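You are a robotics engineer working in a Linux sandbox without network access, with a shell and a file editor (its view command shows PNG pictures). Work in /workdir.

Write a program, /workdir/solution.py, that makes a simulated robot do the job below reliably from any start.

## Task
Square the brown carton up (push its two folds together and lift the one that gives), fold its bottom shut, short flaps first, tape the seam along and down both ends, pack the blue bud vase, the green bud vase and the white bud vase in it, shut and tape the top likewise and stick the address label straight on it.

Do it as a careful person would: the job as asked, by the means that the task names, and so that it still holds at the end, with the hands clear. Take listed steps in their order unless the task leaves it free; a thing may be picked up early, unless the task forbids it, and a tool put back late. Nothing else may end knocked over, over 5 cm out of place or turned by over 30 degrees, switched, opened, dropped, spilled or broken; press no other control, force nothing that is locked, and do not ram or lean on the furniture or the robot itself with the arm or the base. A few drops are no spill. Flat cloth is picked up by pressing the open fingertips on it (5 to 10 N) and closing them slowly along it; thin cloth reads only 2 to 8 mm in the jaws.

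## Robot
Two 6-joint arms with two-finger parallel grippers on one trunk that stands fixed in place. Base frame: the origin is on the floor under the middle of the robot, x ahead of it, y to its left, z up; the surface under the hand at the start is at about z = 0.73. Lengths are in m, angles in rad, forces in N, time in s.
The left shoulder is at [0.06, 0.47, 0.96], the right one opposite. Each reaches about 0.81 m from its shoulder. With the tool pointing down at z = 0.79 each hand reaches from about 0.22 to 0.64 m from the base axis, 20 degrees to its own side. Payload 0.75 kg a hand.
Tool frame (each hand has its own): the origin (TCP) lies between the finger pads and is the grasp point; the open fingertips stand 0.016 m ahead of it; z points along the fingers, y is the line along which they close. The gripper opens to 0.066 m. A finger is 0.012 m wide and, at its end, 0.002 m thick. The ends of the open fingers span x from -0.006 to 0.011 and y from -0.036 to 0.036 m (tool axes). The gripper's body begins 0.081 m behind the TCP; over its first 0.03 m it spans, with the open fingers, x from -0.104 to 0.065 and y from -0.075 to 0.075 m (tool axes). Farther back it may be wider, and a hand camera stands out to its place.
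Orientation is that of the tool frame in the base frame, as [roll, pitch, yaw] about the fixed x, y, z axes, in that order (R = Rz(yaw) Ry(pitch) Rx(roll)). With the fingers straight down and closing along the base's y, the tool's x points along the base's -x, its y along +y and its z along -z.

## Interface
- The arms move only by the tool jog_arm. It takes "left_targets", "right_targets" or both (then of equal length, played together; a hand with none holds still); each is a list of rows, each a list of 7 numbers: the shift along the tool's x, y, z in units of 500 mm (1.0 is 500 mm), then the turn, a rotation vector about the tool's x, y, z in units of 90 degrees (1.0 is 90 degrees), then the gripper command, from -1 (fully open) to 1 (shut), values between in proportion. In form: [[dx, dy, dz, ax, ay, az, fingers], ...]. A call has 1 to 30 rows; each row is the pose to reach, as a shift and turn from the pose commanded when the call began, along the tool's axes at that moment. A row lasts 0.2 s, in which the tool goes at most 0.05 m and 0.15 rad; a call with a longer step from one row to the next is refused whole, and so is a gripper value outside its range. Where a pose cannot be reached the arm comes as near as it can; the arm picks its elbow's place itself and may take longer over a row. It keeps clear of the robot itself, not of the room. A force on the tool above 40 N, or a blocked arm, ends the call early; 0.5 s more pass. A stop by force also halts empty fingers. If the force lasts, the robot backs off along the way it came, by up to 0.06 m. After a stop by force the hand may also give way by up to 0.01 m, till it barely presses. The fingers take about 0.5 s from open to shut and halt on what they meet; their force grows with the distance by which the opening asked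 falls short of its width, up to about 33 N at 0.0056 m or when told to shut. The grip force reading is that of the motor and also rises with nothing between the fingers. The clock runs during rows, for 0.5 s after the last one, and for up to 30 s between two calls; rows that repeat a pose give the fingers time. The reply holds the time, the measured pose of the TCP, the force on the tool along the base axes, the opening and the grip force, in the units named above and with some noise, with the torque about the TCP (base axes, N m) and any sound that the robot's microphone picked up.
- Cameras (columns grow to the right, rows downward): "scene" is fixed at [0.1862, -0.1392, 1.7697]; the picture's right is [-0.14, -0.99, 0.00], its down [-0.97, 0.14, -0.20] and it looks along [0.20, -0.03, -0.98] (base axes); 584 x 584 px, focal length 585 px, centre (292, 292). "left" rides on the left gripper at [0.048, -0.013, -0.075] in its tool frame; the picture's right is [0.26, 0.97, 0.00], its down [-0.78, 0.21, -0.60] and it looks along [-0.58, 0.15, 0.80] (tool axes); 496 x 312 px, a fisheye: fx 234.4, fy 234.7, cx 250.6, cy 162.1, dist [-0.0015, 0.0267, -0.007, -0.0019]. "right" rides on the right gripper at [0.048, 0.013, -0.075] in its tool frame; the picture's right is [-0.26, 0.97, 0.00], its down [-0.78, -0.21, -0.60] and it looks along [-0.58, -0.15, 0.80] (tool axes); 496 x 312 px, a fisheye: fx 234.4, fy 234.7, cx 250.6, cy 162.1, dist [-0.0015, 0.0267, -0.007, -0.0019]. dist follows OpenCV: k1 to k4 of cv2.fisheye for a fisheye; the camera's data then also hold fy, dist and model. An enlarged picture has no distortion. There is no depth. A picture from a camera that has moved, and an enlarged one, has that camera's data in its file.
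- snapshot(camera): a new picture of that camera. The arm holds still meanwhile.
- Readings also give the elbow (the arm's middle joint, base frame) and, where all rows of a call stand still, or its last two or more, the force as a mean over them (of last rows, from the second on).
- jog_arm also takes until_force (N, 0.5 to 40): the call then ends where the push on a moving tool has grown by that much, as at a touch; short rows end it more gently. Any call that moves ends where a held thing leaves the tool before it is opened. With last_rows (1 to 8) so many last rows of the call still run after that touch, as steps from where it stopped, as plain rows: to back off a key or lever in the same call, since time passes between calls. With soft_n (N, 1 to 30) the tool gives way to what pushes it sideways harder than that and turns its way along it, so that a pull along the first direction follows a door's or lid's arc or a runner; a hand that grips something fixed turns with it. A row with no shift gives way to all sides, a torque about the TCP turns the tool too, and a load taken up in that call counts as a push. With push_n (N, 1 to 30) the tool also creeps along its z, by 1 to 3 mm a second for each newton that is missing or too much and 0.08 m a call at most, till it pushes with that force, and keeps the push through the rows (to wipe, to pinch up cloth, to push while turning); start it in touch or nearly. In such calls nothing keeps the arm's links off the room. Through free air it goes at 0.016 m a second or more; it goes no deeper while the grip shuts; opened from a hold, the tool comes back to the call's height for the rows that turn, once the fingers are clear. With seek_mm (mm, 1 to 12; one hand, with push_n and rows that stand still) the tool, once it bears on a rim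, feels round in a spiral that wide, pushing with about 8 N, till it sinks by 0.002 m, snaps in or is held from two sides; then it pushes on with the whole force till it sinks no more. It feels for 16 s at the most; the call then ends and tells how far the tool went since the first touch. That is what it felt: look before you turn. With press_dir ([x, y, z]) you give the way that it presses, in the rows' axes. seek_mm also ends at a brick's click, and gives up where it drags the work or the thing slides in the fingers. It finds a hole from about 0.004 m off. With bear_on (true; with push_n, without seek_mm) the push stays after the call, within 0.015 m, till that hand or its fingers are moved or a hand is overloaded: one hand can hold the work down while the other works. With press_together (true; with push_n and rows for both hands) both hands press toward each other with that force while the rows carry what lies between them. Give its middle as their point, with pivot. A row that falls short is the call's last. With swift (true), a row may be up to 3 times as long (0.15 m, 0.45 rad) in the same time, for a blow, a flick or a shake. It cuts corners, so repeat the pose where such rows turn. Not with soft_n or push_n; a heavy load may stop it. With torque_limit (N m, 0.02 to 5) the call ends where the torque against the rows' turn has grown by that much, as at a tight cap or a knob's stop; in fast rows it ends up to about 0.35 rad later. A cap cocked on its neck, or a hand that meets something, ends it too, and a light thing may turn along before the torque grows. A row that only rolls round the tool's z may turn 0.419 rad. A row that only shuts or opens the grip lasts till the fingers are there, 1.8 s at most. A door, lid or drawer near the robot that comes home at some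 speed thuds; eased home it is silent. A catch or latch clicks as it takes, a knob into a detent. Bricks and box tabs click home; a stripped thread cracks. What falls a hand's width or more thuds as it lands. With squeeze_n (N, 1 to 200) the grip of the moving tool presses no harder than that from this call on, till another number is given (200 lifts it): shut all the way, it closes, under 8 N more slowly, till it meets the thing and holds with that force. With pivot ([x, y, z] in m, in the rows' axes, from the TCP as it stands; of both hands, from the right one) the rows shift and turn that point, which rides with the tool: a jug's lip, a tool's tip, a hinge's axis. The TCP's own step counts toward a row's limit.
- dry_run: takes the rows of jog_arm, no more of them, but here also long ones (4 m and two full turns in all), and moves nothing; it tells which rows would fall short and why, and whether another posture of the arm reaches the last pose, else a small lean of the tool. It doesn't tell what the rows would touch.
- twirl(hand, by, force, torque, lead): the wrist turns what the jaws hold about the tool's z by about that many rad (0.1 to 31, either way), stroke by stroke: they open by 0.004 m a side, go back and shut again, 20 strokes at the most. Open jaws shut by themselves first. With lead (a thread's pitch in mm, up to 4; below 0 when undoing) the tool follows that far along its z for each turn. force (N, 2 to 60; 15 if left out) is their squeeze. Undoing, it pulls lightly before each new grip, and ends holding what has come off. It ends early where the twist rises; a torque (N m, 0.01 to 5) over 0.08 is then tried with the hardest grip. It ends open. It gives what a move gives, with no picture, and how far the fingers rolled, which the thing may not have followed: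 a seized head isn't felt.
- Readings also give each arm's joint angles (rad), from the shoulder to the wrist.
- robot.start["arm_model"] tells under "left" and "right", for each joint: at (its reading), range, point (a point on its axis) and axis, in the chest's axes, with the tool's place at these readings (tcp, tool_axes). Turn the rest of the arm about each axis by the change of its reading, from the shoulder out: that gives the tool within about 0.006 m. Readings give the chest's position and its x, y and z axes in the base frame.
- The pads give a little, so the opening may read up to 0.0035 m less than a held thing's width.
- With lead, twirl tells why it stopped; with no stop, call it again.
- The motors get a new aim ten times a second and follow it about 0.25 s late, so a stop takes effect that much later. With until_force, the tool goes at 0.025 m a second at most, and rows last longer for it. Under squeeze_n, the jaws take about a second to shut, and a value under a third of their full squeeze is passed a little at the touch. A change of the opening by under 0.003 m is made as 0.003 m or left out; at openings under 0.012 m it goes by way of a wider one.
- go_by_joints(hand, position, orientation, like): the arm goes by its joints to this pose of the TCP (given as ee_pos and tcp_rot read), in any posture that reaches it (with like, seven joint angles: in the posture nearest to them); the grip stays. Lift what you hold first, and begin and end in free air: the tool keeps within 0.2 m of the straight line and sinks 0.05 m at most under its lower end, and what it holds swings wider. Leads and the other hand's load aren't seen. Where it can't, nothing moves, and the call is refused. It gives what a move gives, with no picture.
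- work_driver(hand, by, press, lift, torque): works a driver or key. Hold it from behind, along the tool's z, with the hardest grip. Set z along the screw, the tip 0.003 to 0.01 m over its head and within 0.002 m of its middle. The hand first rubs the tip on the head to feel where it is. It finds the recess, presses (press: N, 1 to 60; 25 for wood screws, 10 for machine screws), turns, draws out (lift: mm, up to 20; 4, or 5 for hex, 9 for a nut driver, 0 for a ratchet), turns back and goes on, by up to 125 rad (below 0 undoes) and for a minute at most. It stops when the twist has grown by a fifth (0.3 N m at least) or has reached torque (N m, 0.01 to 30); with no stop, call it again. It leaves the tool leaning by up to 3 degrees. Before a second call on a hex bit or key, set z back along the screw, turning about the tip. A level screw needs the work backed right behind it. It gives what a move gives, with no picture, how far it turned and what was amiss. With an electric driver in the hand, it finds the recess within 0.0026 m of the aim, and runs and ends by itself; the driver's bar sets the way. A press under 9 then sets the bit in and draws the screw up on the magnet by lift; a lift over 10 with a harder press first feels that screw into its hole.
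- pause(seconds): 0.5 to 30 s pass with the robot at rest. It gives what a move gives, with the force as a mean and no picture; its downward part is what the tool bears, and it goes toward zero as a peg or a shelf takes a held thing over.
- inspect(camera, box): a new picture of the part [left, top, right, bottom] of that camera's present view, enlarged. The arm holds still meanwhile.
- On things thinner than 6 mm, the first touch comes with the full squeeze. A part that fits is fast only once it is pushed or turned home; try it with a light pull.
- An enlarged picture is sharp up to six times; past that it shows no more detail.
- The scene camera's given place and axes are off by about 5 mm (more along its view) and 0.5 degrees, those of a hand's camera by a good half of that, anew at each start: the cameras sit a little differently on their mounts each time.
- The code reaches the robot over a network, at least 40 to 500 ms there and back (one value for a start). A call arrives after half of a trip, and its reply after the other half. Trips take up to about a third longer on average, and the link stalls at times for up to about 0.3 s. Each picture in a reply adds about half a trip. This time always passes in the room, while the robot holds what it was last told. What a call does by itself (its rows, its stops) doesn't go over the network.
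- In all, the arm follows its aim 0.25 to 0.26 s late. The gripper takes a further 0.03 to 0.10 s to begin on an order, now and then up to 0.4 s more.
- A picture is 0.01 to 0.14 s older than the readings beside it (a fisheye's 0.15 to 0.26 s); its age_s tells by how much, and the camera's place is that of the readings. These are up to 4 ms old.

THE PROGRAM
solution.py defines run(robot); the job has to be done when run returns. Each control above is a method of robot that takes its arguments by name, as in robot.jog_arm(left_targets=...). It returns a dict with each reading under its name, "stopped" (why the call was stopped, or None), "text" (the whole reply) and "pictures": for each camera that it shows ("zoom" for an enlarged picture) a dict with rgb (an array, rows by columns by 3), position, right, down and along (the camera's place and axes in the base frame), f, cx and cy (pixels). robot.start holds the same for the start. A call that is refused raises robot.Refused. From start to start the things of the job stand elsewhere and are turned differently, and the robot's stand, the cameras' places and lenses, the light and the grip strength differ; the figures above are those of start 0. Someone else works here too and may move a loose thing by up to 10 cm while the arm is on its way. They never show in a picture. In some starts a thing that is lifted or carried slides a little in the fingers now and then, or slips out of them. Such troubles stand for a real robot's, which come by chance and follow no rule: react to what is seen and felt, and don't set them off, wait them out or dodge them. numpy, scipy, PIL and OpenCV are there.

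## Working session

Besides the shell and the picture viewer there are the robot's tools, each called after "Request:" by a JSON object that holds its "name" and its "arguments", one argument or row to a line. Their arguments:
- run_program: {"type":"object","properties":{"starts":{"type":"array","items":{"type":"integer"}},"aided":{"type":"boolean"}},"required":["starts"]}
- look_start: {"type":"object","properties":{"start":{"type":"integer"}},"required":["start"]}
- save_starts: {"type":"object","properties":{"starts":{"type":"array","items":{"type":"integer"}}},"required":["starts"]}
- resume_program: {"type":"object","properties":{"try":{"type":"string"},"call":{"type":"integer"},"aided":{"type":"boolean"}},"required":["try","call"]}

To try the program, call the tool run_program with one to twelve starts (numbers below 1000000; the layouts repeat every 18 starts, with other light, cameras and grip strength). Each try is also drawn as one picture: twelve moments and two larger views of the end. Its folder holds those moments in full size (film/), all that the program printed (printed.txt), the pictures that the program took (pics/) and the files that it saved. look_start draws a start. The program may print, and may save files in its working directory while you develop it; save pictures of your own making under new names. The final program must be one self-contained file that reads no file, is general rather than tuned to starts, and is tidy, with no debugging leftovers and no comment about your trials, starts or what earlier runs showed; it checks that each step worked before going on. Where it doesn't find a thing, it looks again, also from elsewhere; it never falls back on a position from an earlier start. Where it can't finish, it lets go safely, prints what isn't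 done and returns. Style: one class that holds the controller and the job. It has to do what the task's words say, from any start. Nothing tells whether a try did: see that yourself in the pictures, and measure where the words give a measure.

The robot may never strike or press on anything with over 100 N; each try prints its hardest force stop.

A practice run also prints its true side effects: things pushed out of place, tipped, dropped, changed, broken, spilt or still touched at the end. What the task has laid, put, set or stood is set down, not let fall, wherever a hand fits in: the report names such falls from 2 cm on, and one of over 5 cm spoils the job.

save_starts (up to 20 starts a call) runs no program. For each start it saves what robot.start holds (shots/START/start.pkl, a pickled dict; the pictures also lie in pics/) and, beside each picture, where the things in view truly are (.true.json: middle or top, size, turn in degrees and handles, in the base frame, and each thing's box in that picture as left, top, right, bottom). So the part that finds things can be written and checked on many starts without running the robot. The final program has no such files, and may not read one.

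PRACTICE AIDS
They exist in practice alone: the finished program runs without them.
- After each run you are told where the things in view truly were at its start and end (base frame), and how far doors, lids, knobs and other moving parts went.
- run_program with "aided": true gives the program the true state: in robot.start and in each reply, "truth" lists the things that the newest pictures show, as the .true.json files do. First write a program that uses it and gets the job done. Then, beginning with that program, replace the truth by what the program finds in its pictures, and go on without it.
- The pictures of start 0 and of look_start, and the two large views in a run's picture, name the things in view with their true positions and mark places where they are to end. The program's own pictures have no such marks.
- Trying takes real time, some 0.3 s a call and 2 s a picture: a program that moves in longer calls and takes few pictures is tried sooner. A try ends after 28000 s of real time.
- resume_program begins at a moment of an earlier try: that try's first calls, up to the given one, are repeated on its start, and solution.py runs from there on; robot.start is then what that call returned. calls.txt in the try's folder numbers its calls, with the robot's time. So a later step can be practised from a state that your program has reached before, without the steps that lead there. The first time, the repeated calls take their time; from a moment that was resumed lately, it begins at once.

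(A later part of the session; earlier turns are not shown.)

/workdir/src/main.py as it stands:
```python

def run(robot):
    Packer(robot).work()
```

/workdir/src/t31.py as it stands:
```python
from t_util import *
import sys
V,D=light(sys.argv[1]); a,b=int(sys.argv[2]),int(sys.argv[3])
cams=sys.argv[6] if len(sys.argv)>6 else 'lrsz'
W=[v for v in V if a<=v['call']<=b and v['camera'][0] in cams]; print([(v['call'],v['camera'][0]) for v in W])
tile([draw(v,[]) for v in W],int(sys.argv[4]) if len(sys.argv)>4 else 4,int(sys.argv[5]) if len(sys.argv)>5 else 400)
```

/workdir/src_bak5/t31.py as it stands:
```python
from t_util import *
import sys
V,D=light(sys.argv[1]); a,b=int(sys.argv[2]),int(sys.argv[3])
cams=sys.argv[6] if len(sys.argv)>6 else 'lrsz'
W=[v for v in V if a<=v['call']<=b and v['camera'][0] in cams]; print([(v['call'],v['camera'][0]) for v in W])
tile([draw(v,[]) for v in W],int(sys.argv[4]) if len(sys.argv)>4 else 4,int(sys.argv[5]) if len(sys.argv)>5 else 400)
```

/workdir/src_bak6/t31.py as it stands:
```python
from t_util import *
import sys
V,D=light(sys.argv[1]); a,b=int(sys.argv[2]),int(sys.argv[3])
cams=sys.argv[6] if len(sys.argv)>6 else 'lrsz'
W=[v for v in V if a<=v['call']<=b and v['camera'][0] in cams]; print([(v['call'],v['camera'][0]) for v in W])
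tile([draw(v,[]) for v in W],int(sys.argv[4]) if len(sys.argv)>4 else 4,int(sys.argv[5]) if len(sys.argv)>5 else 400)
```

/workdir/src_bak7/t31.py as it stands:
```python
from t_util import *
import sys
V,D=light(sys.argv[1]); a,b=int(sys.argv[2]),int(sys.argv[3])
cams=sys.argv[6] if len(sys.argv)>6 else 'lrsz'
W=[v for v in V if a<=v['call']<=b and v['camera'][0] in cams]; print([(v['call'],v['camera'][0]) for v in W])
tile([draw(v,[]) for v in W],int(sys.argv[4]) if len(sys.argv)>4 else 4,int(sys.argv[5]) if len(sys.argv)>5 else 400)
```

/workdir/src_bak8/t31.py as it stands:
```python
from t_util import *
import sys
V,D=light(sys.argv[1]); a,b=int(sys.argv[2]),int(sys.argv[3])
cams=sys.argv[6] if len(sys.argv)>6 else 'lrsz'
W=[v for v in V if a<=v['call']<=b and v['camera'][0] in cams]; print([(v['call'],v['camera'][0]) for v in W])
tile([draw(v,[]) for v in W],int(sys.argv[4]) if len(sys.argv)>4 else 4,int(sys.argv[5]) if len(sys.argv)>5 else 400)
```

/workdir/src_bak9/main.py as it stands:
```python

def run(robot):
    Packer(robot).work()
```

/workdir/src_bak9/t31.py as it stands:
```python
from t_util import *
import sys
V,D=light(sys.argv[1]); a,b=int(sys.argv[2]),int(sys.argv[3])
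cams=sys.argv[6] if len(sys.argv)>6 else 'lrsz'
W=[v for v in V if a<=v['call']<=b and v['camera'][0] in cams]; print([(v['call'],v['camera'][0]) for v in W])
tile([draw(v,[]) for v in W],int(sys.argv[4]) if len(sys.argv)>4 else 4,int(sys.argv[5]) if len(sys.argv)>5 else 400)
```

```bash
cd /workdir; sed -n '724,737p' runs/133_start4034/calls.txt | cut -c1-160; cd src; python3 t31.py 133_start4034 727 745 4 400 | tail -3; grep -h "   neck" ../runs/{101,104,118,123,129,133}_start*/log.txt | awk '{print $2}' | sort -n | uniq -c | tr -s ' \n' ' '; grep -h "   pinch" ../runs/{101,104,118,123,129,133}_start*/log.txt | awk '{print $2}' | sort -n | uniq -c | tr -s ' \n' ' '
```

```text
724 1033.1 s jog_arm
725 1035.5 s go_by_joints
726 1036.6 s pause
727 1036.7 s snapshot
728 1038.0 s jog_arm
729 1039.1 s pause
730 1039.2 s snapshot
731 1041.2 s jog_arm
732 1042.6 s jog_arm
733 1044.1 s jog_arm
734 1044.9 s go_by_joints
735 1045.7 s go_by_joints
736 1045.8 s inspect
737 1047.8 s jog_arm
[(727, 'r'), (730, 'r'), (736, 's'), (742, 's'), (745, 's')]
 1 0.019 2 0.0193 2 0.0194 7 0.0195 13 0.0196 5 0.0197 40 0.0198 15 0.0199 26 0.02 10 0.0201 15 0.0202 4 0.0203 7 0.0204 5 0.0205 1 0.0206 4 0.0207 1 0.0209 1 0.0219 1 0.0245 2 0.0252 1 0.0378  4 0.0023 1 0.0024 1 0.0025 1 0.0026 1 0.003 6 0.0031 34 0.0032 7 0.0033 9 0.0034 9 0.0035 5 0.0036 4 0.0038 1 0.0067 1 0.0069 
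```

View /workdir/view/a.png

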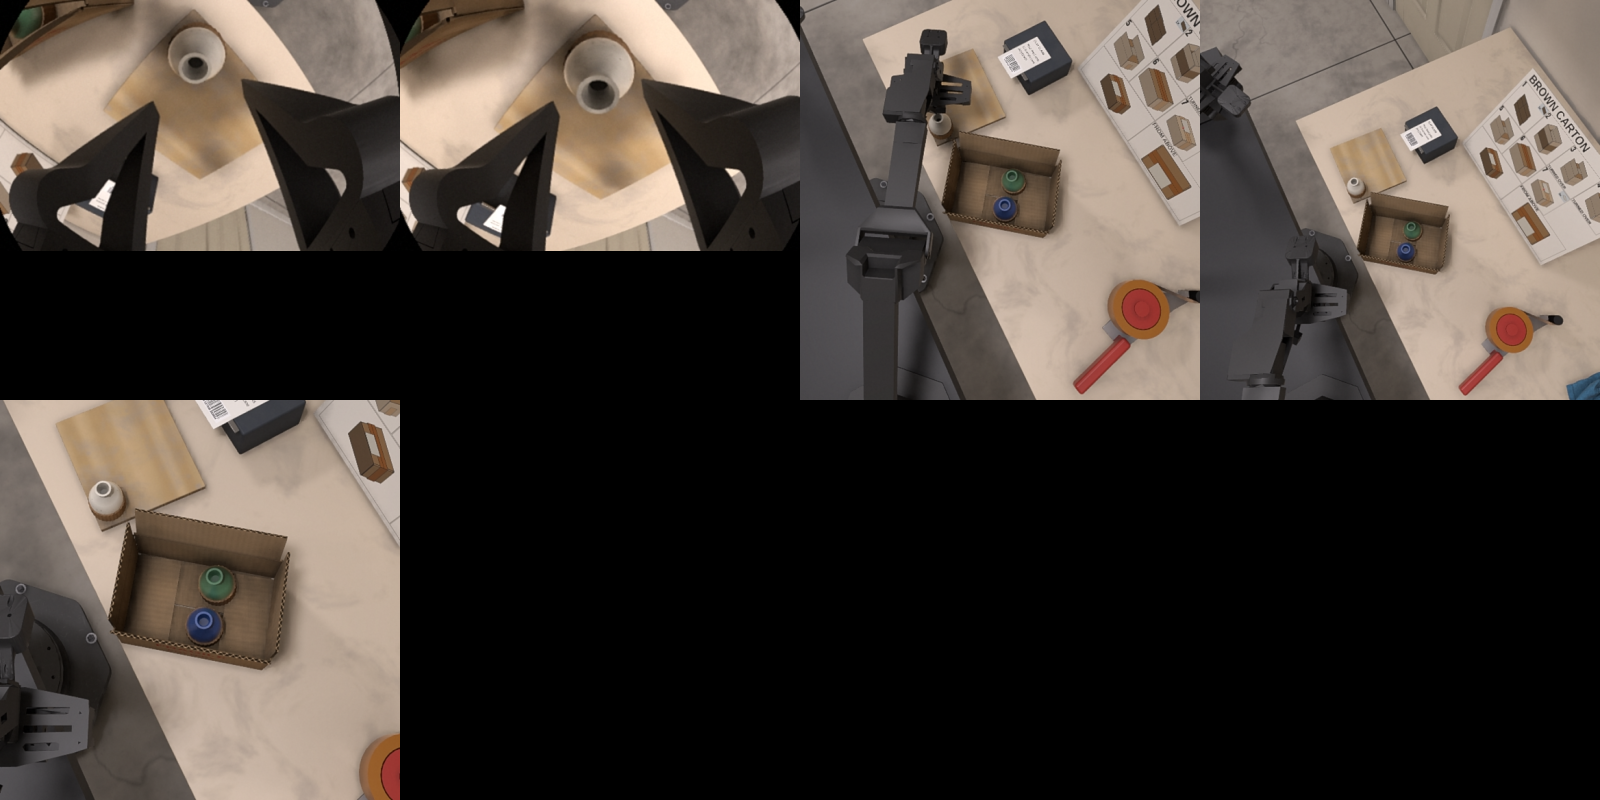

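```bash
cd /workdir; grep -h "   packed" runs/{104,118,123,129,133}_start*/log.txt | tr -d '[],' | awk '{k=$2; b[k]=b[k]" "$3; g[k]=g[k]" "$4; w[k]=w[k]" "$5} END{for(k in w){print k,"B:",b[k]; print k,"G:",g[k]; print k,"W:",w[k]}}' | while read k c rest; do echo $k $c $(echo $rest | tr ' ' '\n' | sort -n | uniq -c | awk '{printf "%s(%s) ",$2,$1}'); done; cd src; python3 t31.py 133_start4034 750 770 4 400 r | tail -3
```

```text
white B: 0.72(1) 0.75(1) 0.79(2) 0.8(1) 0.81(1) 0.83(1) 0.86(1) 0.9(1) 0.93(2) 0.96(7) 0.97(4) 0.98(7) 0.99(7) 1.0(7)
white G: 0.47(1) 0.82(2) 0.85(1) 0.86(1) 0.87(1) 0.89(1) 0.93(1) 0.95(1) 0.96(1) 1.0(33)
white W: 0.14(1) 0.15(1) 0.18(1) 0.19(2) 0.2(4) 0.22(1) 0.23(1) 0.36(1) 0.43(1) 0.44(1) 0.5(1) 1.0(28)
green B: 0.87(1) 0.88(1) 0.9(1) 0.96(1) 0.98(2) 0.99(7) 1.0(22)
green G: 0.0(3) 0.01(2) 0.02(1) 0.83(1) 0.84(1) 0.85(1) 0.9(3) 0.91(3) 0.92(1) 0.96(1) 0.97(2) 0.99(3) 1.0(13)
green W: 0.09(2) 0.1(1) 0.11(4) 0.12(2) 0.13(1) 0.14(2) 0.15(2) 0.16(4) 0.18(2) 0.19(2) 0.21(2) 0.22(2) 0.23(3) 0.24(2) 0.25(2) 0.35(1) 0.37(1)
blue B: 0.0(6) 0.74(2) 0.79(1) 0.85(2) 0.87(1) 0.88(2) 0.9(1) 0.92(1) 0.93(2) 0.94(2) 0.95(7) 0.96(2) 0.97(3) 0.98(2) 0.99(1)
blue G: 0.0(34) 0.01(1)
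blue W: 0.03(1) 0.04(1) 0.05(2) 0.06(6) 0.07(4) 0.08(3) 0.09(2) 0.1(1) 0.11(1) 0.12(2) 0.16(1) 0.17(1) 0.19(2) 0.2(1) 0.22(1) 0.23(1) 0.24(1) 0.26(2) 0.29(1) 0.3(1)
[(754, 'r'), (758, 'r'), (761, 'r'), (764, 'r')]
```

View /workdir/view/a.png

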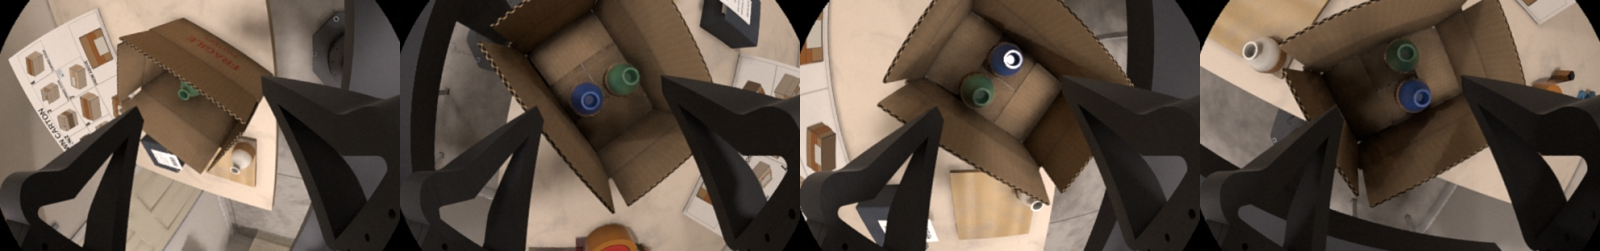

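```bash
cd /workdir/src; ls; wc -l [0-9]_*.py main.py dev.py; cat 9_job.py
```

```text
1_base.py
2_models.py
3_vision.py
4_calibration.py
5_moves.py
6_control.py
7_find.py
8_stages.py
9_job.py
dev.py
e1.py
e2.py
e3.py
ed.py
layouts.pkl
legs.pkl
lib.py
main.py
mk.sh
mock.pkl
mock.py
near.pkl
sites.pkl
t1.py
t10.py
t11.py
t12.py
t13.py
t14.py
t15.py
t16.py
t17.py
t18.py
t19.py
t2.py
t20.py
t21.py
t22.py
t23.py
t24.py
t25.py
t26.py
t27.py
t28.py
t29.py
t3.py
t30.py
t31.py
t32.py
t33.py
t34.py
t35.py
t36.py
t37.py
t38.py
t39.py
t4.py
t40.py
t41.py
t42.py
t43.py
t44.py
t45.py
t46.py
t47.py
t48.py
t49.py
t5.py
t50.py
t51.py
t52.py
t53.py
t54.py
t55.py
t56.py
t57.py
t58.py
t6.py
t7.py
t8.py
t9.py
t_util.py
x
   289 1_base.py
   127 2_models.py
   223 3_vision.py
    49 4_calibration.py
   392 5_moves.py
   293 6_control.py
   218 7_find.py
   627 8_stages.py
   147 9_job.py
     3 main.py
   144 dev.py
  2512 total
    # ------------------------------------------------------------ the job

    def square(self):
        if self.retrying:
            self.measure_tube()
        if abs(self.tube[3] - np.pi / 2) > 8 * DEG:
            self.make_room()
            self.drag_flat()
            self.open_carton()
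            self.find_tube()
        if abs(self.tube[3] - np.pi / 2) > 8 * DEG:
            raise Trouble('the carton is not square')

    def stand(self):
        self.site = plan_work(self.obstacles(['carton']), self.edge)[0]
        self.note('site', self.site, min(work_margins(self.site, self.obstacles(['carton']), self.edge)))  # dev
        if self.retrying:
            self.find_carton(False)
        if not self.stands:
            self.stand_carton()
        self.find_box()

    def spread(self, lean=-6):
        self.place_box()
        if max(self.box[4 + FRONT], self.box[4 + BACK]) > lean * DEG:
            self.spread_flaps()
            self.find_box()

    def shut_short(self):
        self.spread(-1)
        self.fold_short_flaps()
        self.find_box()
        if min(self.box[4 + NEAR], self.box[4 + FAR]) < 76 * DEG:
            raise Trouble('a short flap stands too high')

    def shut_and_tape(self):
        self.place_box()
        if self.retrying and self.tape_is_on():
            return
        self.fold_long_flaps()
        self.take_gun()
        self.tape_seam()
        self.put_gun()
        self.find_box()
        if not self.tape_is_on():
            raise Trouble('the tape does not cover the seam and both ends')

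    def turn(self):
        if self.retrying:
            self.find_carton(True)
        if not self.upright:
            self.find_box()
            self.lay_down()
            self.find_tube()
        if not self.stands:
            self.stand_carton()
        self.find_box()

    def pack(self, colour):
        self.place_box()
        if not (self.retrying and self.is_packed(colour)):
            self.park()
            self.find_vases(list(self.vases))
            self.park()
            self.pack_vase(colour)
            if not self.is_packed(colour):
                raise Trouble(f'the {colour} vase was not seen in the carton')
        del self.vases[colour]
        self.blocks.pop(colour, None)

    def stick_label(self):
        if self.load['left'].name == 'label':
            self.find_box()
        else:
            self.place_box()
            if not self.retrying or self.label_turn() is None:
                self.take_label()
        if self.load['left'].name == 'label':
            self.lay_label()
        self.smooth_label()
        self.find_box()
        turn = self.label_turn()
        if turn is None or turn > 5 * DEG:
            raise Trouble('the label does not lie straight on the carton')

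    def return_gun(self):
        if self.gun_home is not None:
            self.take_gun()
            self.put_gun()
        self.park()

    def recover(self):
        """Takes the hands clear of the work and puts back what they hold."""
        for side in ('right', 'left'):
            now = self.goal(side)
            back = shifted(now, -0.04 * now[:3, 2] * (now[2, 2] > -0.77 and not self.load[side].name))
            for rise in (0.09, 0.05, 0.02) if now[2, 3] < 0.97 else ():
                try:
                    self.glide(0.015, **{side: [back, raised(back, rise)]})
                    break
                except Trouble:
                    continue
        for side in SIDES:
            if self.load[side].name == 'gun':
                self.put_gun()
            elif self.load[side].name in COLOURS:
                self.set_vase_down(side, self.vases[self.load[side].name])
        self.park()

    def attempt(self, name, step):
        """Does a step, and again after trouble. Tells whether it got done."""
        troubles = Trouble, self.robot.Refused, ValueError
        for tries in range(4):
            self.retrying = tries > 0
            try:
                self.keep_watch()
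                step()
                return True
            except troubles as trouble:
                print(f'Trouble with {name}: {trouble}.')
                for _ in range(2):
                    with suppress(*troubles):
                        self.recover()
                        break
        if self.load['left'].name == 'label':
            with suppress(*troubles):
                self.put_label_back()
        return False

    def steps(self):
        def shutting(end):
            return [(f'folding the short {end} flaps', self.shut_short), (f'shutting and taping the {end}', self.shut_and_tape)]

        return [('looking round', self.survey), ('squaring the carton', self.square), ('standing the carton', self.stand),
                ('spreading the bottom flaps', self.spread), *shutting('bottom'), ('turning the carton over', self.turn),
                ('spreading the top flaps', self.spread),
                *[(f'packing the {colour} vase', partial(self.pack, colour)) for colour in COLOURS],
                *shutting('top'), ('sticking the label on', self.stick_label), ('laying the tape gun back', self.return_gun)]

    def work(self, first=0):
        steps = self.steps()
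        for k, (name, step) in list(enumerate(steps))[first:]:
            if not self.attempt(name, step):
                print('Not done: ' + ', '.join(name for name, _ in steps[k:]) + '.')
                return
        print('The carton is packed, taped and labelled.')
```

```bash
cd /workdir/src; cat 5_moves.py
```

```text
# ---------------------------------------------------------------- the room, and hand poses for the steps

TABLE_BLOCK = (pose([0.6, 0, TABLE - 0.1]), np.array([0.45, 1.5, 0.1]))
EASEL = (pose([0.736, 0, 0.837], spin(1, 29 * DEG)), np.array([0.05, 1.5, 0.15]))
# The robot's platform and the arms' feet, with the distance that it keeps from them.
BODY = [(pose([-0.03, 0, 0.7]), np.array([0.218, 0.62, 0.116])),
        (pose([0.06, 0.47, 0.87]), np.array([0.075, 0.075, 0.1])),
        (pose([0.06, -0.47, 0.87]), np.array([0.075, 0.075, 0.1]))]
PARK = {side: postures(side, pose(SHOULDER[side] + 0.25 * toward(SIGN[side] * 1.1) + 0.04 * Z,
                                  tool(SIGN[side] * 1.1, 90)))[0] for side in SIDES}


def viewpoints(side, target, distance, pitches):
    """Easy postures in which a hand's camera has a point in the free upper part of its picture, from farther if need be."""
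    found = []
    for stretch, drop in ((1, 0), (1.15, 7), (1.3, 15), (1.45, 22)):
        sight = MOUNT[side] + stretch * distance * unit([-0.36, -0.09 * SIGN[side], 0.93])
        for turn, pitch, roll in itertools.product(range(-60, 61, 20), pitches, range(-135, 181, 45)):
            R = tool(bearing(target - SHOULDER[side]) + turn * DEG, pitch - drop, roll)
            found += [q for q in postures(side, pose(target - R @ sight, R))[:1] if ease(q) > 0.15 and abs(q[3]) < 1.7]
        if len(found) > 30:
            break
    return np.array(found).reshape(-1, 6)


def spare(points, blocks):
    return min(block_distance(block, points).min() for block in blocks)


def leeway(side, poses, opening, blocks):
    """How much an arm has to spare along poses, among the blocks and in its joints (a radian counts as 0.1 m)."""
    qs = easiest(side, poses)
    if qs is None:
        return -1.0
    return min(0.1 * ease(qs), room(side, qs, blocks, hand_points(side, opening)).min())


def best_of(candidates, margins):
    """The candidate whose least margin is the greatest, and that margin."""
    best = (None, -np.inf)
    for candidate in candidates:
        least = np.inf
        for margin in margins(candidate):
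            least = min(least, margin)
            if least <= best[1]:
                break
        else:
            best = (candidate, least)
    return best


# Squaring. The floor frame lies on the table under the lower long wall; x runs from the left fold to the right one.

def floor_frame(place):
    skew = place[3] if len(place) > 3 else FLAT_SKEW
    return level(*(place[:2] - HALF_W * np.cos(skew) * toward(place[2])[:2]), TABLE, place[2])


def skewed(place, skew):
    """The place (x, y, yaw, skew) that a lying carton has when it is opened so far."""
    return np.array([*apply(floor_frame(place), HALF_W * np.cos(skew) * X)[:2], place[2], skew])


def backstop(roll, u, height, pitch=56):
    """The shut left hand behind the left fold."""
    return tip_at([u, 0, height], tool(0, pitch, roll), 0.002)


def backstop_way(G, roll):
    return [G @ backstop(roll, *spot) for spot in ((-0.112, 0.1), (-0.115, 0), (-0.1, 0), (-0.106, 0.011, 46), (-0.125, 0.1))]


def lifter(u, height, pitch=72):
    """The open right hand with its lower fingertip at the right fold."""
    return tip_at([u, 0, height], tool(np.pi, pitch, 90), 0.002, -WIDE / 2)


def raising(degrees, pitch=72):
    """The right hand on the arc that the right fold takes as the carton opens."""
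    radius = 2 * HALF_W - np.interp(degrees, [2, 20], [0, 0.001])
    height = np.interp(degrees, [2, 20], [0.005, CARD]) + radius * np.sin(degrees * DEG)
    return lifter(0.0985 + radius * np.cos(degrees * DEG), height, pitch)


def bending(degrees, gap=0.0):
    """Past square the fold would bite the finger in it, so the other finger goes on, on the upper wall."""
    spot = [0.033 + 2 * HALF_W * np.cos(degrees * DEG), 0, 2 * CARD + 2 * HALF_W * np.sin(degrees * DEG) + gap]
    return tip_at(spot, tool(np.pi, 96, 90), 0.002, WIDE / 2)


def raising_push(degrees):
    """The push on that fold: against the creases, and along the wall so that the carton neither tips nor slides off."""
    c, s = np.cos(degrees * DEG), np.sin(degrees * DEG)
    across = np.interp(degrees, [2, 25, 70, 128, 135], [0, 3, 5, 6, 8])
    along = np.interp(degrees, [2, 6, 25, 45, 75, 88, 100, 120], [9, 16, 15, 11, 7, 22, 22, 9])
    return across * np.array([-s, 0, c]) - along * np.array([c, 0, s])


def holding(roll, degrees):
    """The left hand's pose and push while the carton opens; it leans back to keep clear of the rising wall."""
    part = np.interp(degrees, [50, 90], [0, 1])
    return (backstop(roll, -0.1015 - 0.003 * part, 0.002 + 0.009 * part, 56 - 10 * part), np.array([4, 0, -1]))


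def dragging(place, height):
    """The open right hand upright on the flat carton."""
    return level(*place[:2], TABLE, place[2]) @ tip_at([0.025, 0, height], tool(np.pi / 2, 90))


def dragging_way(place, site):
    """That hand's poses and pushes. The carton turns with it only while it slides, so it also runs in small circles."""
    parts = np.linspace(0, 1, 13 + int(abs(site[2] - place[2]) / (1.3 * DEG)))[:, None]
    phase = np.arange(len(parts))[:, None] * np.pi / 4
    radius = min(0.007, 0.05 * abs(site[2] - place[2])) * np.minimum(1, np.minimum(phase, phase[::-1]) / np.pi)
    places = place + np.minimum(1.15 * parts, 1) * (site - place) + radius * (np.cos(phase) * X + np.sin(phase) * Y)
    pulls = 2.5 * unit(np.diff(places, axis=0) * [1, 1, 0])
    return [(dragging(spot, 0.0095), pull - 6 * Z) for spot, pull in zip(places[1:], pulls)]


def pushing_way(board, turn, distance, pitch, roll):
    """The open right hand's poses to slide the board along one of its axes: down before it (three), along, and away."""
    way = toward(board[2] + turn * np.pi / 2)
    edge, R = [*board[:2], TABLE + 0.009] - way * BOARD_HALF[turn % 2], tool(bearing(way), pitch, roll)
    spots = ((-0.02, 0.07), (-0.015, 0.02), (-0.012, 0), (distance, 0), (distance - 0.01, 0.003), (-0.005, 0.09))
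    return [tip_at(edge + way * along + up * Z, R, 0.007 if roll else -0.001) for along, up in spots]


def plan_push(flat, board, distance, fixed, vases):
    """The best way (turn, pitch, roll) to slide the board so far to the left, and the margin that squaring then has."""
    def margins(push):
        poses = pushing_way(board, push[0], distance, *push[1:])
        yield 0.015 - 0.0001 * abs(push[1] - 58) - 0.00001 * push[2]
        yield leeway('right', poses, WIDE, fixed)
        yield leeway('right', poses[:3], WIDE, vases)

    best = (None, -np.inf)
    for turn in range(4):
        slide = distance * toward(board[2] + turn * np.pi / 2)
        slid = [(shifted(T, slide), half) for T, half in board_blocks(board) + vases]
        if slide[1] > 0.4 * distance and spare(apply(slid[0][0], BOARD_POINTS), fixed) > 0.005:
            push, margin = best_of(itertools.product([turn], (58, 50, 65, 72), (0, 180)), margins)
            if margin > 0.002:
                best = max(best, (push, plan_squaring(flat, fixed + slid)[1]), key=lambda pair: pair[1])
    return best


def pinching(hinge, heading, pitch, roll=-90, skew=0):
    """The right hand on a long flap that points toward it. Askew, the hand turns in its pads' plane."""
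    R = tool(heading, pitch, roll)
    return tip_at(hinge - R[:, 2] * 0.022, R @ spin(1, skew * DEG), 0)


def standing_way(tube, frame, roll, skew, pitch):
    """That hand's poses on the way to the lying carton's upper flap (four), till the carton stands in a frame, and away."""
    hinge = apply(lying(*tube), [HALF_W * np.cos(tube[3]), HALF_W * np.sin(tube[3]) + CARD / 2, LONG_H])
    end = apply(frame, [0, -HALF_W - CARD / 2, LONG_H - 0.0005])
    heading, turned, top = tube[2] + np.pi / 2, bearing(-frame[:3, 1]), max(end[2], 0.86) + 0.073
    back = 0.05 * toward(heading)
    spots = [(hinge + offset, heading, pitch) for offset in (0.06 * Z - back, -0.008 * Z - back, -0.008 * Z, 0 * Z)]
    spots += [([*hinge[:2], top], heading, 70), ([*end[:2], top], turned, 97), (end, turned, 95), (end + 0.09 * Z, turned, 85)]
    return [pinching(*spot, roll, skew) for spot in spots]


OPENING_POSES = [lifter(0.255, 0), *map(raising, (20, 45, 70, 90)), *map(bending, (90, 112, 135))]
FLAT_POINTS = grid(np.linspace(-0.165, 0.165, 12), np.linspace(-0.114, 0.114, 9), [0.006])
BOARD_POINTS = grid(*[np.linspace(-1, 1, 11)] * 2, [0]) * BOARD_HALF
LEFT_WALL = grid(np.linspace(0, 0.13, 8), np.linspace(-0.112, 0.112, 11), [0])
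LEANING_POINTS = np.vstack(LEFT_WALL @ spin(1, np.arange(92, 137, 11) * DEG)) + [-0.103, 0, 0]


def squaring_margins(place, site, blocks):
    """Yields the margins (m) that dragging the flat carton from its place to a site and squaring it there would have."""
    G = floor_frame(site)
    yield 0.03 - 0.01 * norm(site[:2] - place[:2]) - 0.002 * abs(site[2] - place[2])
    flat = apply(level(*site[:2], TABLE, site[2]), FLAT_POINTS)
    yield min(flat[:, 0].min() - 0.2, apply(G, [[-0.115, 0, 0], [0.25, 0, 0]])[:, 0].min() - 0.28)
    yield spare(np.vstack([flat, apply(G, LEANING_POINTS)]), blocks)
    yield max(leeway('left', backstop_way(G, roll), 0, blocks) for roll in (-90, 90))
    yield leeway('right', [G @ T for T in OPENING_POSES], WIDE, blocks)
    hinge, heading = apply(G, [0, -LONG_H, 0.135]), site[2] + np.pi / 2
    yield leeway('right', [pinching(hinge - toward(heading) * back, heading, 30) for back in (0.05, 0)], WIDE, blocks)
    way = [spare(apply(level(*p[:2], TABLE, p[2]), FLAT_POINTS), blocks) for p in np.linspace(place, site, 6)]
    yield min(way) if min(way) < way[0] - 0.002 else np.inf


def best_site(ranges, favourite, margins):
    """The site (x, y, yaw) with the best margins, on a grid and then on a finer one round its best."""
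    sites = grid(*ranges)
    site, _ = best_of(sites[np.argsort(norm((sites - favourite) * [1, 1, 0.1]))], margins)
    return best_of(site + grid(*[np.array([0, -1, 1, -2, 2]) * (values[1] - values[0]) / 3 for values in ranges]), margins)


def plan_squaring(place, blocks):
    ranges = np.arange(0.34, 0.48, 0.018), np.arange(-0.36, -0.15, 0.018), np.arange(-105, -49, 9) * DEG
    return best_site(ranges, [0.39, -0.28, -1.35], lambda site: squaring_margins(place, site, blocks))




# Flaps, tape and turning over; all in the frame of the standing carton. A waypoint is a pose and a push.

NEAR, FRONT, FAR, BACK = range(4)
STRADDLE, TWO_TIPS = 0.034, 0.05
CLAMP, LIFTING_CLAMP = 7, 10
WORK_SITE = np.array([0.4, -0.19, 147 * DEG])


def on_flap(flap, degrees, radius, gap):
    """A spot over a flap's outer face, and the push there that bends the flap so far."""
    out, c, s = toward(flap * np.pi / 2), np.cos(degrees * DEG), np.sin(degrees * DEG)
    half, height, width = (HALF_W, LONG_H, 1) if flap % 2 else (HALF_L, SHORT_H, 0.45)
    face, moment = out * c + Z * s, width * np.interp(degrees, [-30, 0, 25, 90, 135], [-0.22, 0, 0.21, 0.35, 0.45])
    spot = out * (half + CARD / 2) + Z * height + (Z * c - out * s) * radius + face * (CARD / 2 + gap)
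    return spot, -face * moment / radius


def spreading(side, degrees):
    """A half open hand astride a long flap, its inner finger on the flap."""
    flap, R = (BACK, tool(np.pi, 45)) if side == 'left' else (FRONT, tool(0, 70))
    spot, push = on_flap(flap, degrees, 0.047, -CARD)
    return tip_at(spot + 0.03 * X, R, y=-STRADDLE / 2), push * (degrees < 0)


def folding_short(side, degrees, gap=0.0):
    flap, R = (NEAR, tool(np.pi, 40)) if side == 'left' else (FAR, tool(0, np.interp(degrees, [0, 90], [62, 85]), 90))
    spot, push = on_flap(flap, degrees, 0.045, gap + 0.0025)
    return tip_at(spot, R), push


def tucking(flap, x, depth, force=0, opening=0.052):
    """The right hand upright astride an end wall, its inner fingertip on the short flap so far from the middle."""
    return tip_at(toward(flap * np.pi / 2) * (x + opening / 2) + [0, -0.002, SHORT_H - depth], tool(0, 90, 90)), -Z * force


def folding_long(side, degrees, gap=0.0):
    flap, R = (BACK, tool(135 * DEG, 40)) if side == 'left' else (FRONT, tool(-90 * DEG, 33))
    spot, push = on_flap(flap, degrees, 0.05, gap + 0.003)
    return tip_at(spot + 0.02 * X, R), push


def holding_down(opening, roll, force, gap=0.0):
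    """The left hand with one fingertip on the shut back flap; opened and rolled level, the other is on the front flap."""
    return tip_at([0.02, -0.017, LONG_H + CARD / 2 + gap], tool(135 * DEG, 40, roll), 0.007, opening / 2), -Z * force


def holding_aside(y, gap=0.0, down=0, along=0):
    """The left hand with both fingertips on the back flap, lying low so that the tape gun can pass."""
    return tip_at([0.03, y, LONG_H + CARD / 2 + gap], tool(120 * DEG, 30), 0.007), along * X - down * Z


def clamping(side, y, z, gap=0.0, force=0):
    """A shut hand on an end wall."""
    R = tool(-192 * DEG, 48) if side == 'left' else tool(-28 * DEG, 48)
    return tip_at([-SIGN[side] * (HALF_L + CARD + gap), y, z], R, -0.001), SIGN[side] * force * X


def laid(site):
    """The place of a carton that has been laid on its back wall from a site."""
    return np.array([*apply(standing(site, False), -0.032 * Y)[:2], site[2] - np.pi, np.pi / 2])


def towing_way(box, site, upright, flap, roll, skew):
    """A hand's poses to pinch an upright long flap, to draw the carton by it to a site, and away."""
    hinge = toward(flap * np.pi / 2) * (HALF_W + CARD / 2) + LONG_H * Z
    hand = pinching(hinge, flap * np.pi / 2, 90 - box[4 + flap] / DEG, roll, skew)
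    way = [standing(place, upright) @ hand for place in np.linspace(box[:3], site, 6)]
    return [raised(way[0], 0.06), *way, raised(way[-1], 0.06)]


GUN_GRASP, GUN_OPENING = pose([-0.185, 0.0335, -0.009], tool(0, 51, 180)), 0.053
GUN_POINTS = np.vstack([drum(GUN_HUB, (0.055, -0.028), (0.055, 0.028))[::2], grid((0.012, -0.03), (-0.012, 0.03), (-0.028, 0.028)),
                        grid((-0.2, -0.25, -0.3), (0.022, 0.045), (-0.015, 0.015))])
# Where the roller's axis is when it touches an end wall or the top.
ROLLER_OUT, ROLLER_UP = HALF_L + CARD + 0.012, CARD / 2 + 0.012
# The heights at which to try sticking the tape on an end wall: for its end, and just under the edge.
LEG_STARTS, LEG_TOPS = (-0.039, -0.038, -0.037, -0.033, -0.028, -0.024), (-0.012, -0.012, -0.015, -0.009, -0.012)
LEG_MIDDLE, LEG_ENDS = -0.03, (-0.042, -0.04, -0.042, -0.04, -0.036, -0.03)


def gun_at(x, height, degrees, y=0.0):
    """The upright gun, its roller so high above the long hinges and its handle so far above the way ahead."""
    nose = -np.cos(degrees * DEG) * X - np.sin(degrees * DEG) * Z
    return pose([x, y, LONG_H + height], np.column_stack([nose, np.cross(Y, nose), Y]))


TAPE_WAY = [gun_at(-0.135, 0.05, 100, 0.06), gun_at(-0.14, LEG_ENDS[0], 122), gun_at(-0.1, 0.014, 85), gun_at(-0.04, 0.014, 85),
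            gun_at(0.02, 0.014, 83), gun_at(0.06, 0.014, 70), gun_at(0.1, 0.014, 55), gun_at(0.14, LEG_ENDS[0], 28)]
CARTON_ROOM = np.vstack([grid(np.linspace(-0.105, 0.105, 9), (-half, half), [height - LONG_H])
                         for half, height in ((0.086, 0.004), (0.088, 0.04), (0.1, 0.075))])
WORK_POSES = {'left': [[spreading('left', 18), spreading('left', -28)],
                       [folding_short('left', 0, 0.03), folding_short('left', 95)],
                       [folding_long('left', -10, 0.02), folding_long('left', 90), holding_down(TWO_TIPS, 0, 0), holding_aside(-0.028)],
                       [clamping('left', 0, 0.08, 0.03), clamping('left', 0, 0.02, 0.025), clamping('left', 0, 0.02)]],
              'right': [[folding_short('right', 0, 0.03), tucking(FAR, 0.07, -0.05), tucking(NEAR, 0.07, 0.035)],
                        [folding_long('right', -10, 0.02), folding_long('right', 90)],
                        [clamping('right', 0, 0.08, 0.03), clamping('right', 0, 0.02, 0.025), clamping('right', 0, 0.02)]]}


def work_margins(site, blocks, edge):
    """Yields the margins (m) that the work on the standing carton would have at a site, with the table's edge at x = edge."""
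    frames = [standing(site, upright) for upright in (True, False)]
    yield 0.03 - 0.03 * norm(site[:2] - WORK_SITE[:2]) - 0.005 * abs(site[2] - WORK_SITE[2])
    yield apply(frames[0], [HALF_L, HALF_W, 0])[0] - edge + 0.03
    yield spare(apply(frames[0], CARTON_ROOM), blocks)
    for side in SIDES:
        for k, way in enumerate(WORK_POSES[side], 1):
            for frame in frames[:1] if k == len(WORK_POSES[side]) else frames:
                yield leeway(side, carry(frame, way), STRADDLE, blocks)


def plan_work(blocks, edge):
    ranges = np.arange(0.37, 0.45, 0.015), np.arange(-0.26, -0.15, 0.015), np.arange(130, 165, 6) * DEG
    return best_site(ranges, WORK_SITE, lambda site: work_margins(site, blocks, edge))


# Vases. A vase's frame lies in its foot, x toward the heading of the hand that holds it.

NECK_OPENING = 0.046
VASE_POINTS = drum(0 * Z, (VASE_RADIUS, 0), (VASE_RADIUS, 0.03))[::2]
# Where the vases go: close round the middle, so that the short flaps can be bent down past them. With each: the hand's
# heading and pitches, for its camera to stay inside the flaps, and the side from which the vase is slid into place.
SLOTS = [((-0.021, 0.034), 90, (80, 72, 64), (0.004, -0.007)), ((-0.021, -0.034), -90, (80, 72, 64), (0.004, 0.004)),
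         ((0.024, 0.002), -90, (89,), (0.014, 0))]


def on_neck(pitch, back=0.0):
    R = tool(0, pitch)
    return pose(0.0635 * Z - R @ [0.002, 0, 0.008 + back], R)


def vase_frame(foot, heading):
    return level(*foot, heading)


def best_hold(side, foot, pitches, blocks):
    """The heading and pitch with which a hand best takes or leaves a vase, and the margin that it has."""
    def margins(hold):
        yield 0.03 - 0.004 * abs(wrap(hold[0] - ahead)) - 0.0004 * (pitches[0] - hold[1])
        way = [on_neck(hold[1], 0.06), on_neck(hold[1]), raised(on_neck(hold[1]), 0.035)]
        yield leeway(side, carry(vase_frame(foot, hold[0]), way), NECK_OPENING, blocks)

    ahead = bearing(foot - SHOULDER[side])
    return best_of([(ahead + turn * DEG, pitch) for pitch in pitches for turn in (0, 20, -20, 45, -45, 80, -80)], margins)


def packing_way(slot, skew):
    """The vase's frames in the carton's frame, from above the flaps down into its slot."""
    (x, y), heading, _, (dx, dy) = slot
    floor, turn = CARD - LONG_H, spin(2, (heading + skew) * DEG)
    lean = -np.sign(x) * np.interp(abs(x + dx), [0.02, 0.04], [4, 10]) * DEG
    return [pose([x + dx, y + dy, floor + up], spin(1, lean) @ turn) for up in (0.185, 0.105, 0.05, 0.009)] + [
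        pose([x, y, floor + 0.0015], spin(1, -np.sign(x) * 4 * DEG) @ turn)]


def plan_relay(foot, pitch, pitches, board, edge, blocks):
    """A free spot on the board or the table where the left hand can set a vase down for the right one."""
    def margins(spot):
        yield 0.03 - 0.02 * abs(spot[0] - 0.36) - 0.02 * abs(spot[1])
        inside = -block_distance((board[0], BOARD_HALF + Z), spot)
        yield (inside - 0.012) if inside > 0 else min(-inside - 0.02, spot[0] - edge - 0.02)
        yield spare(spot + 0.02 * Z + VASE_POINTS, blocks) - 0.005
        yield best_hold('right', spot, pitches, blocks)[1]
        yield best_hold('left', spot, (pitch,), blocks)[1]

    spots = grid(np.arange(0.3, 0.48, 0.015), np.arange(-0.12, 0.1, 0.015), [TABLE])
    spots[block_distance(board, spots + 0.005 * Z) < 0, 2] = BOARD_TOP
    return best_of(spots[np.argsort(norm(spots[:, :2] - [0.36, 0]))], margins)


# The label. Its frame lies in its middle, x toward the end that the left hand does not hold.

LABEL_PLACE = level(0, -0.032, LONG_H + CARD / 2, np.pi)
LABEL_OPENING = 0.022


def on_label(skew, pitch, lean, back=0.0, up=0.0):
    """The left hand on the label's end, while the rest leans on the other end. Askew, the hand turns in its pads' plane."""
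    tip = spin(1, lean * DEG) @ (-0.068 * X) + spin(1, pitch * DEG) @ (-0.022 * X) + [LABEL_HALF[0] - back, 0, up]
    return tip_at(tip, tool(0, pitch, -90) @ spin(1, skew * DEG))


def peeling_way(skew):
    return [on_label(skew, 28, *spot) for spot in ((0, 0.042, -0.007), (0, 0.002, -0.007), (0,), (20,), (35,), (35, 0.01, 0.03))]


def sticking_way(skew, pitch):
    return [on_label(skew, pitch, *spot) for spot in ((pitch + 7, 0, 0.03), (pitch + 7,), (25,), (12,), (0,), (0, 0.03, 0.014))]


def pressing(x, y, gap=0.0, force=0):
    """The shut right hand on the label."""
    return tip_at([x, y, gap], tool(150 * DEG, 66), -0.001), -Z * force
```

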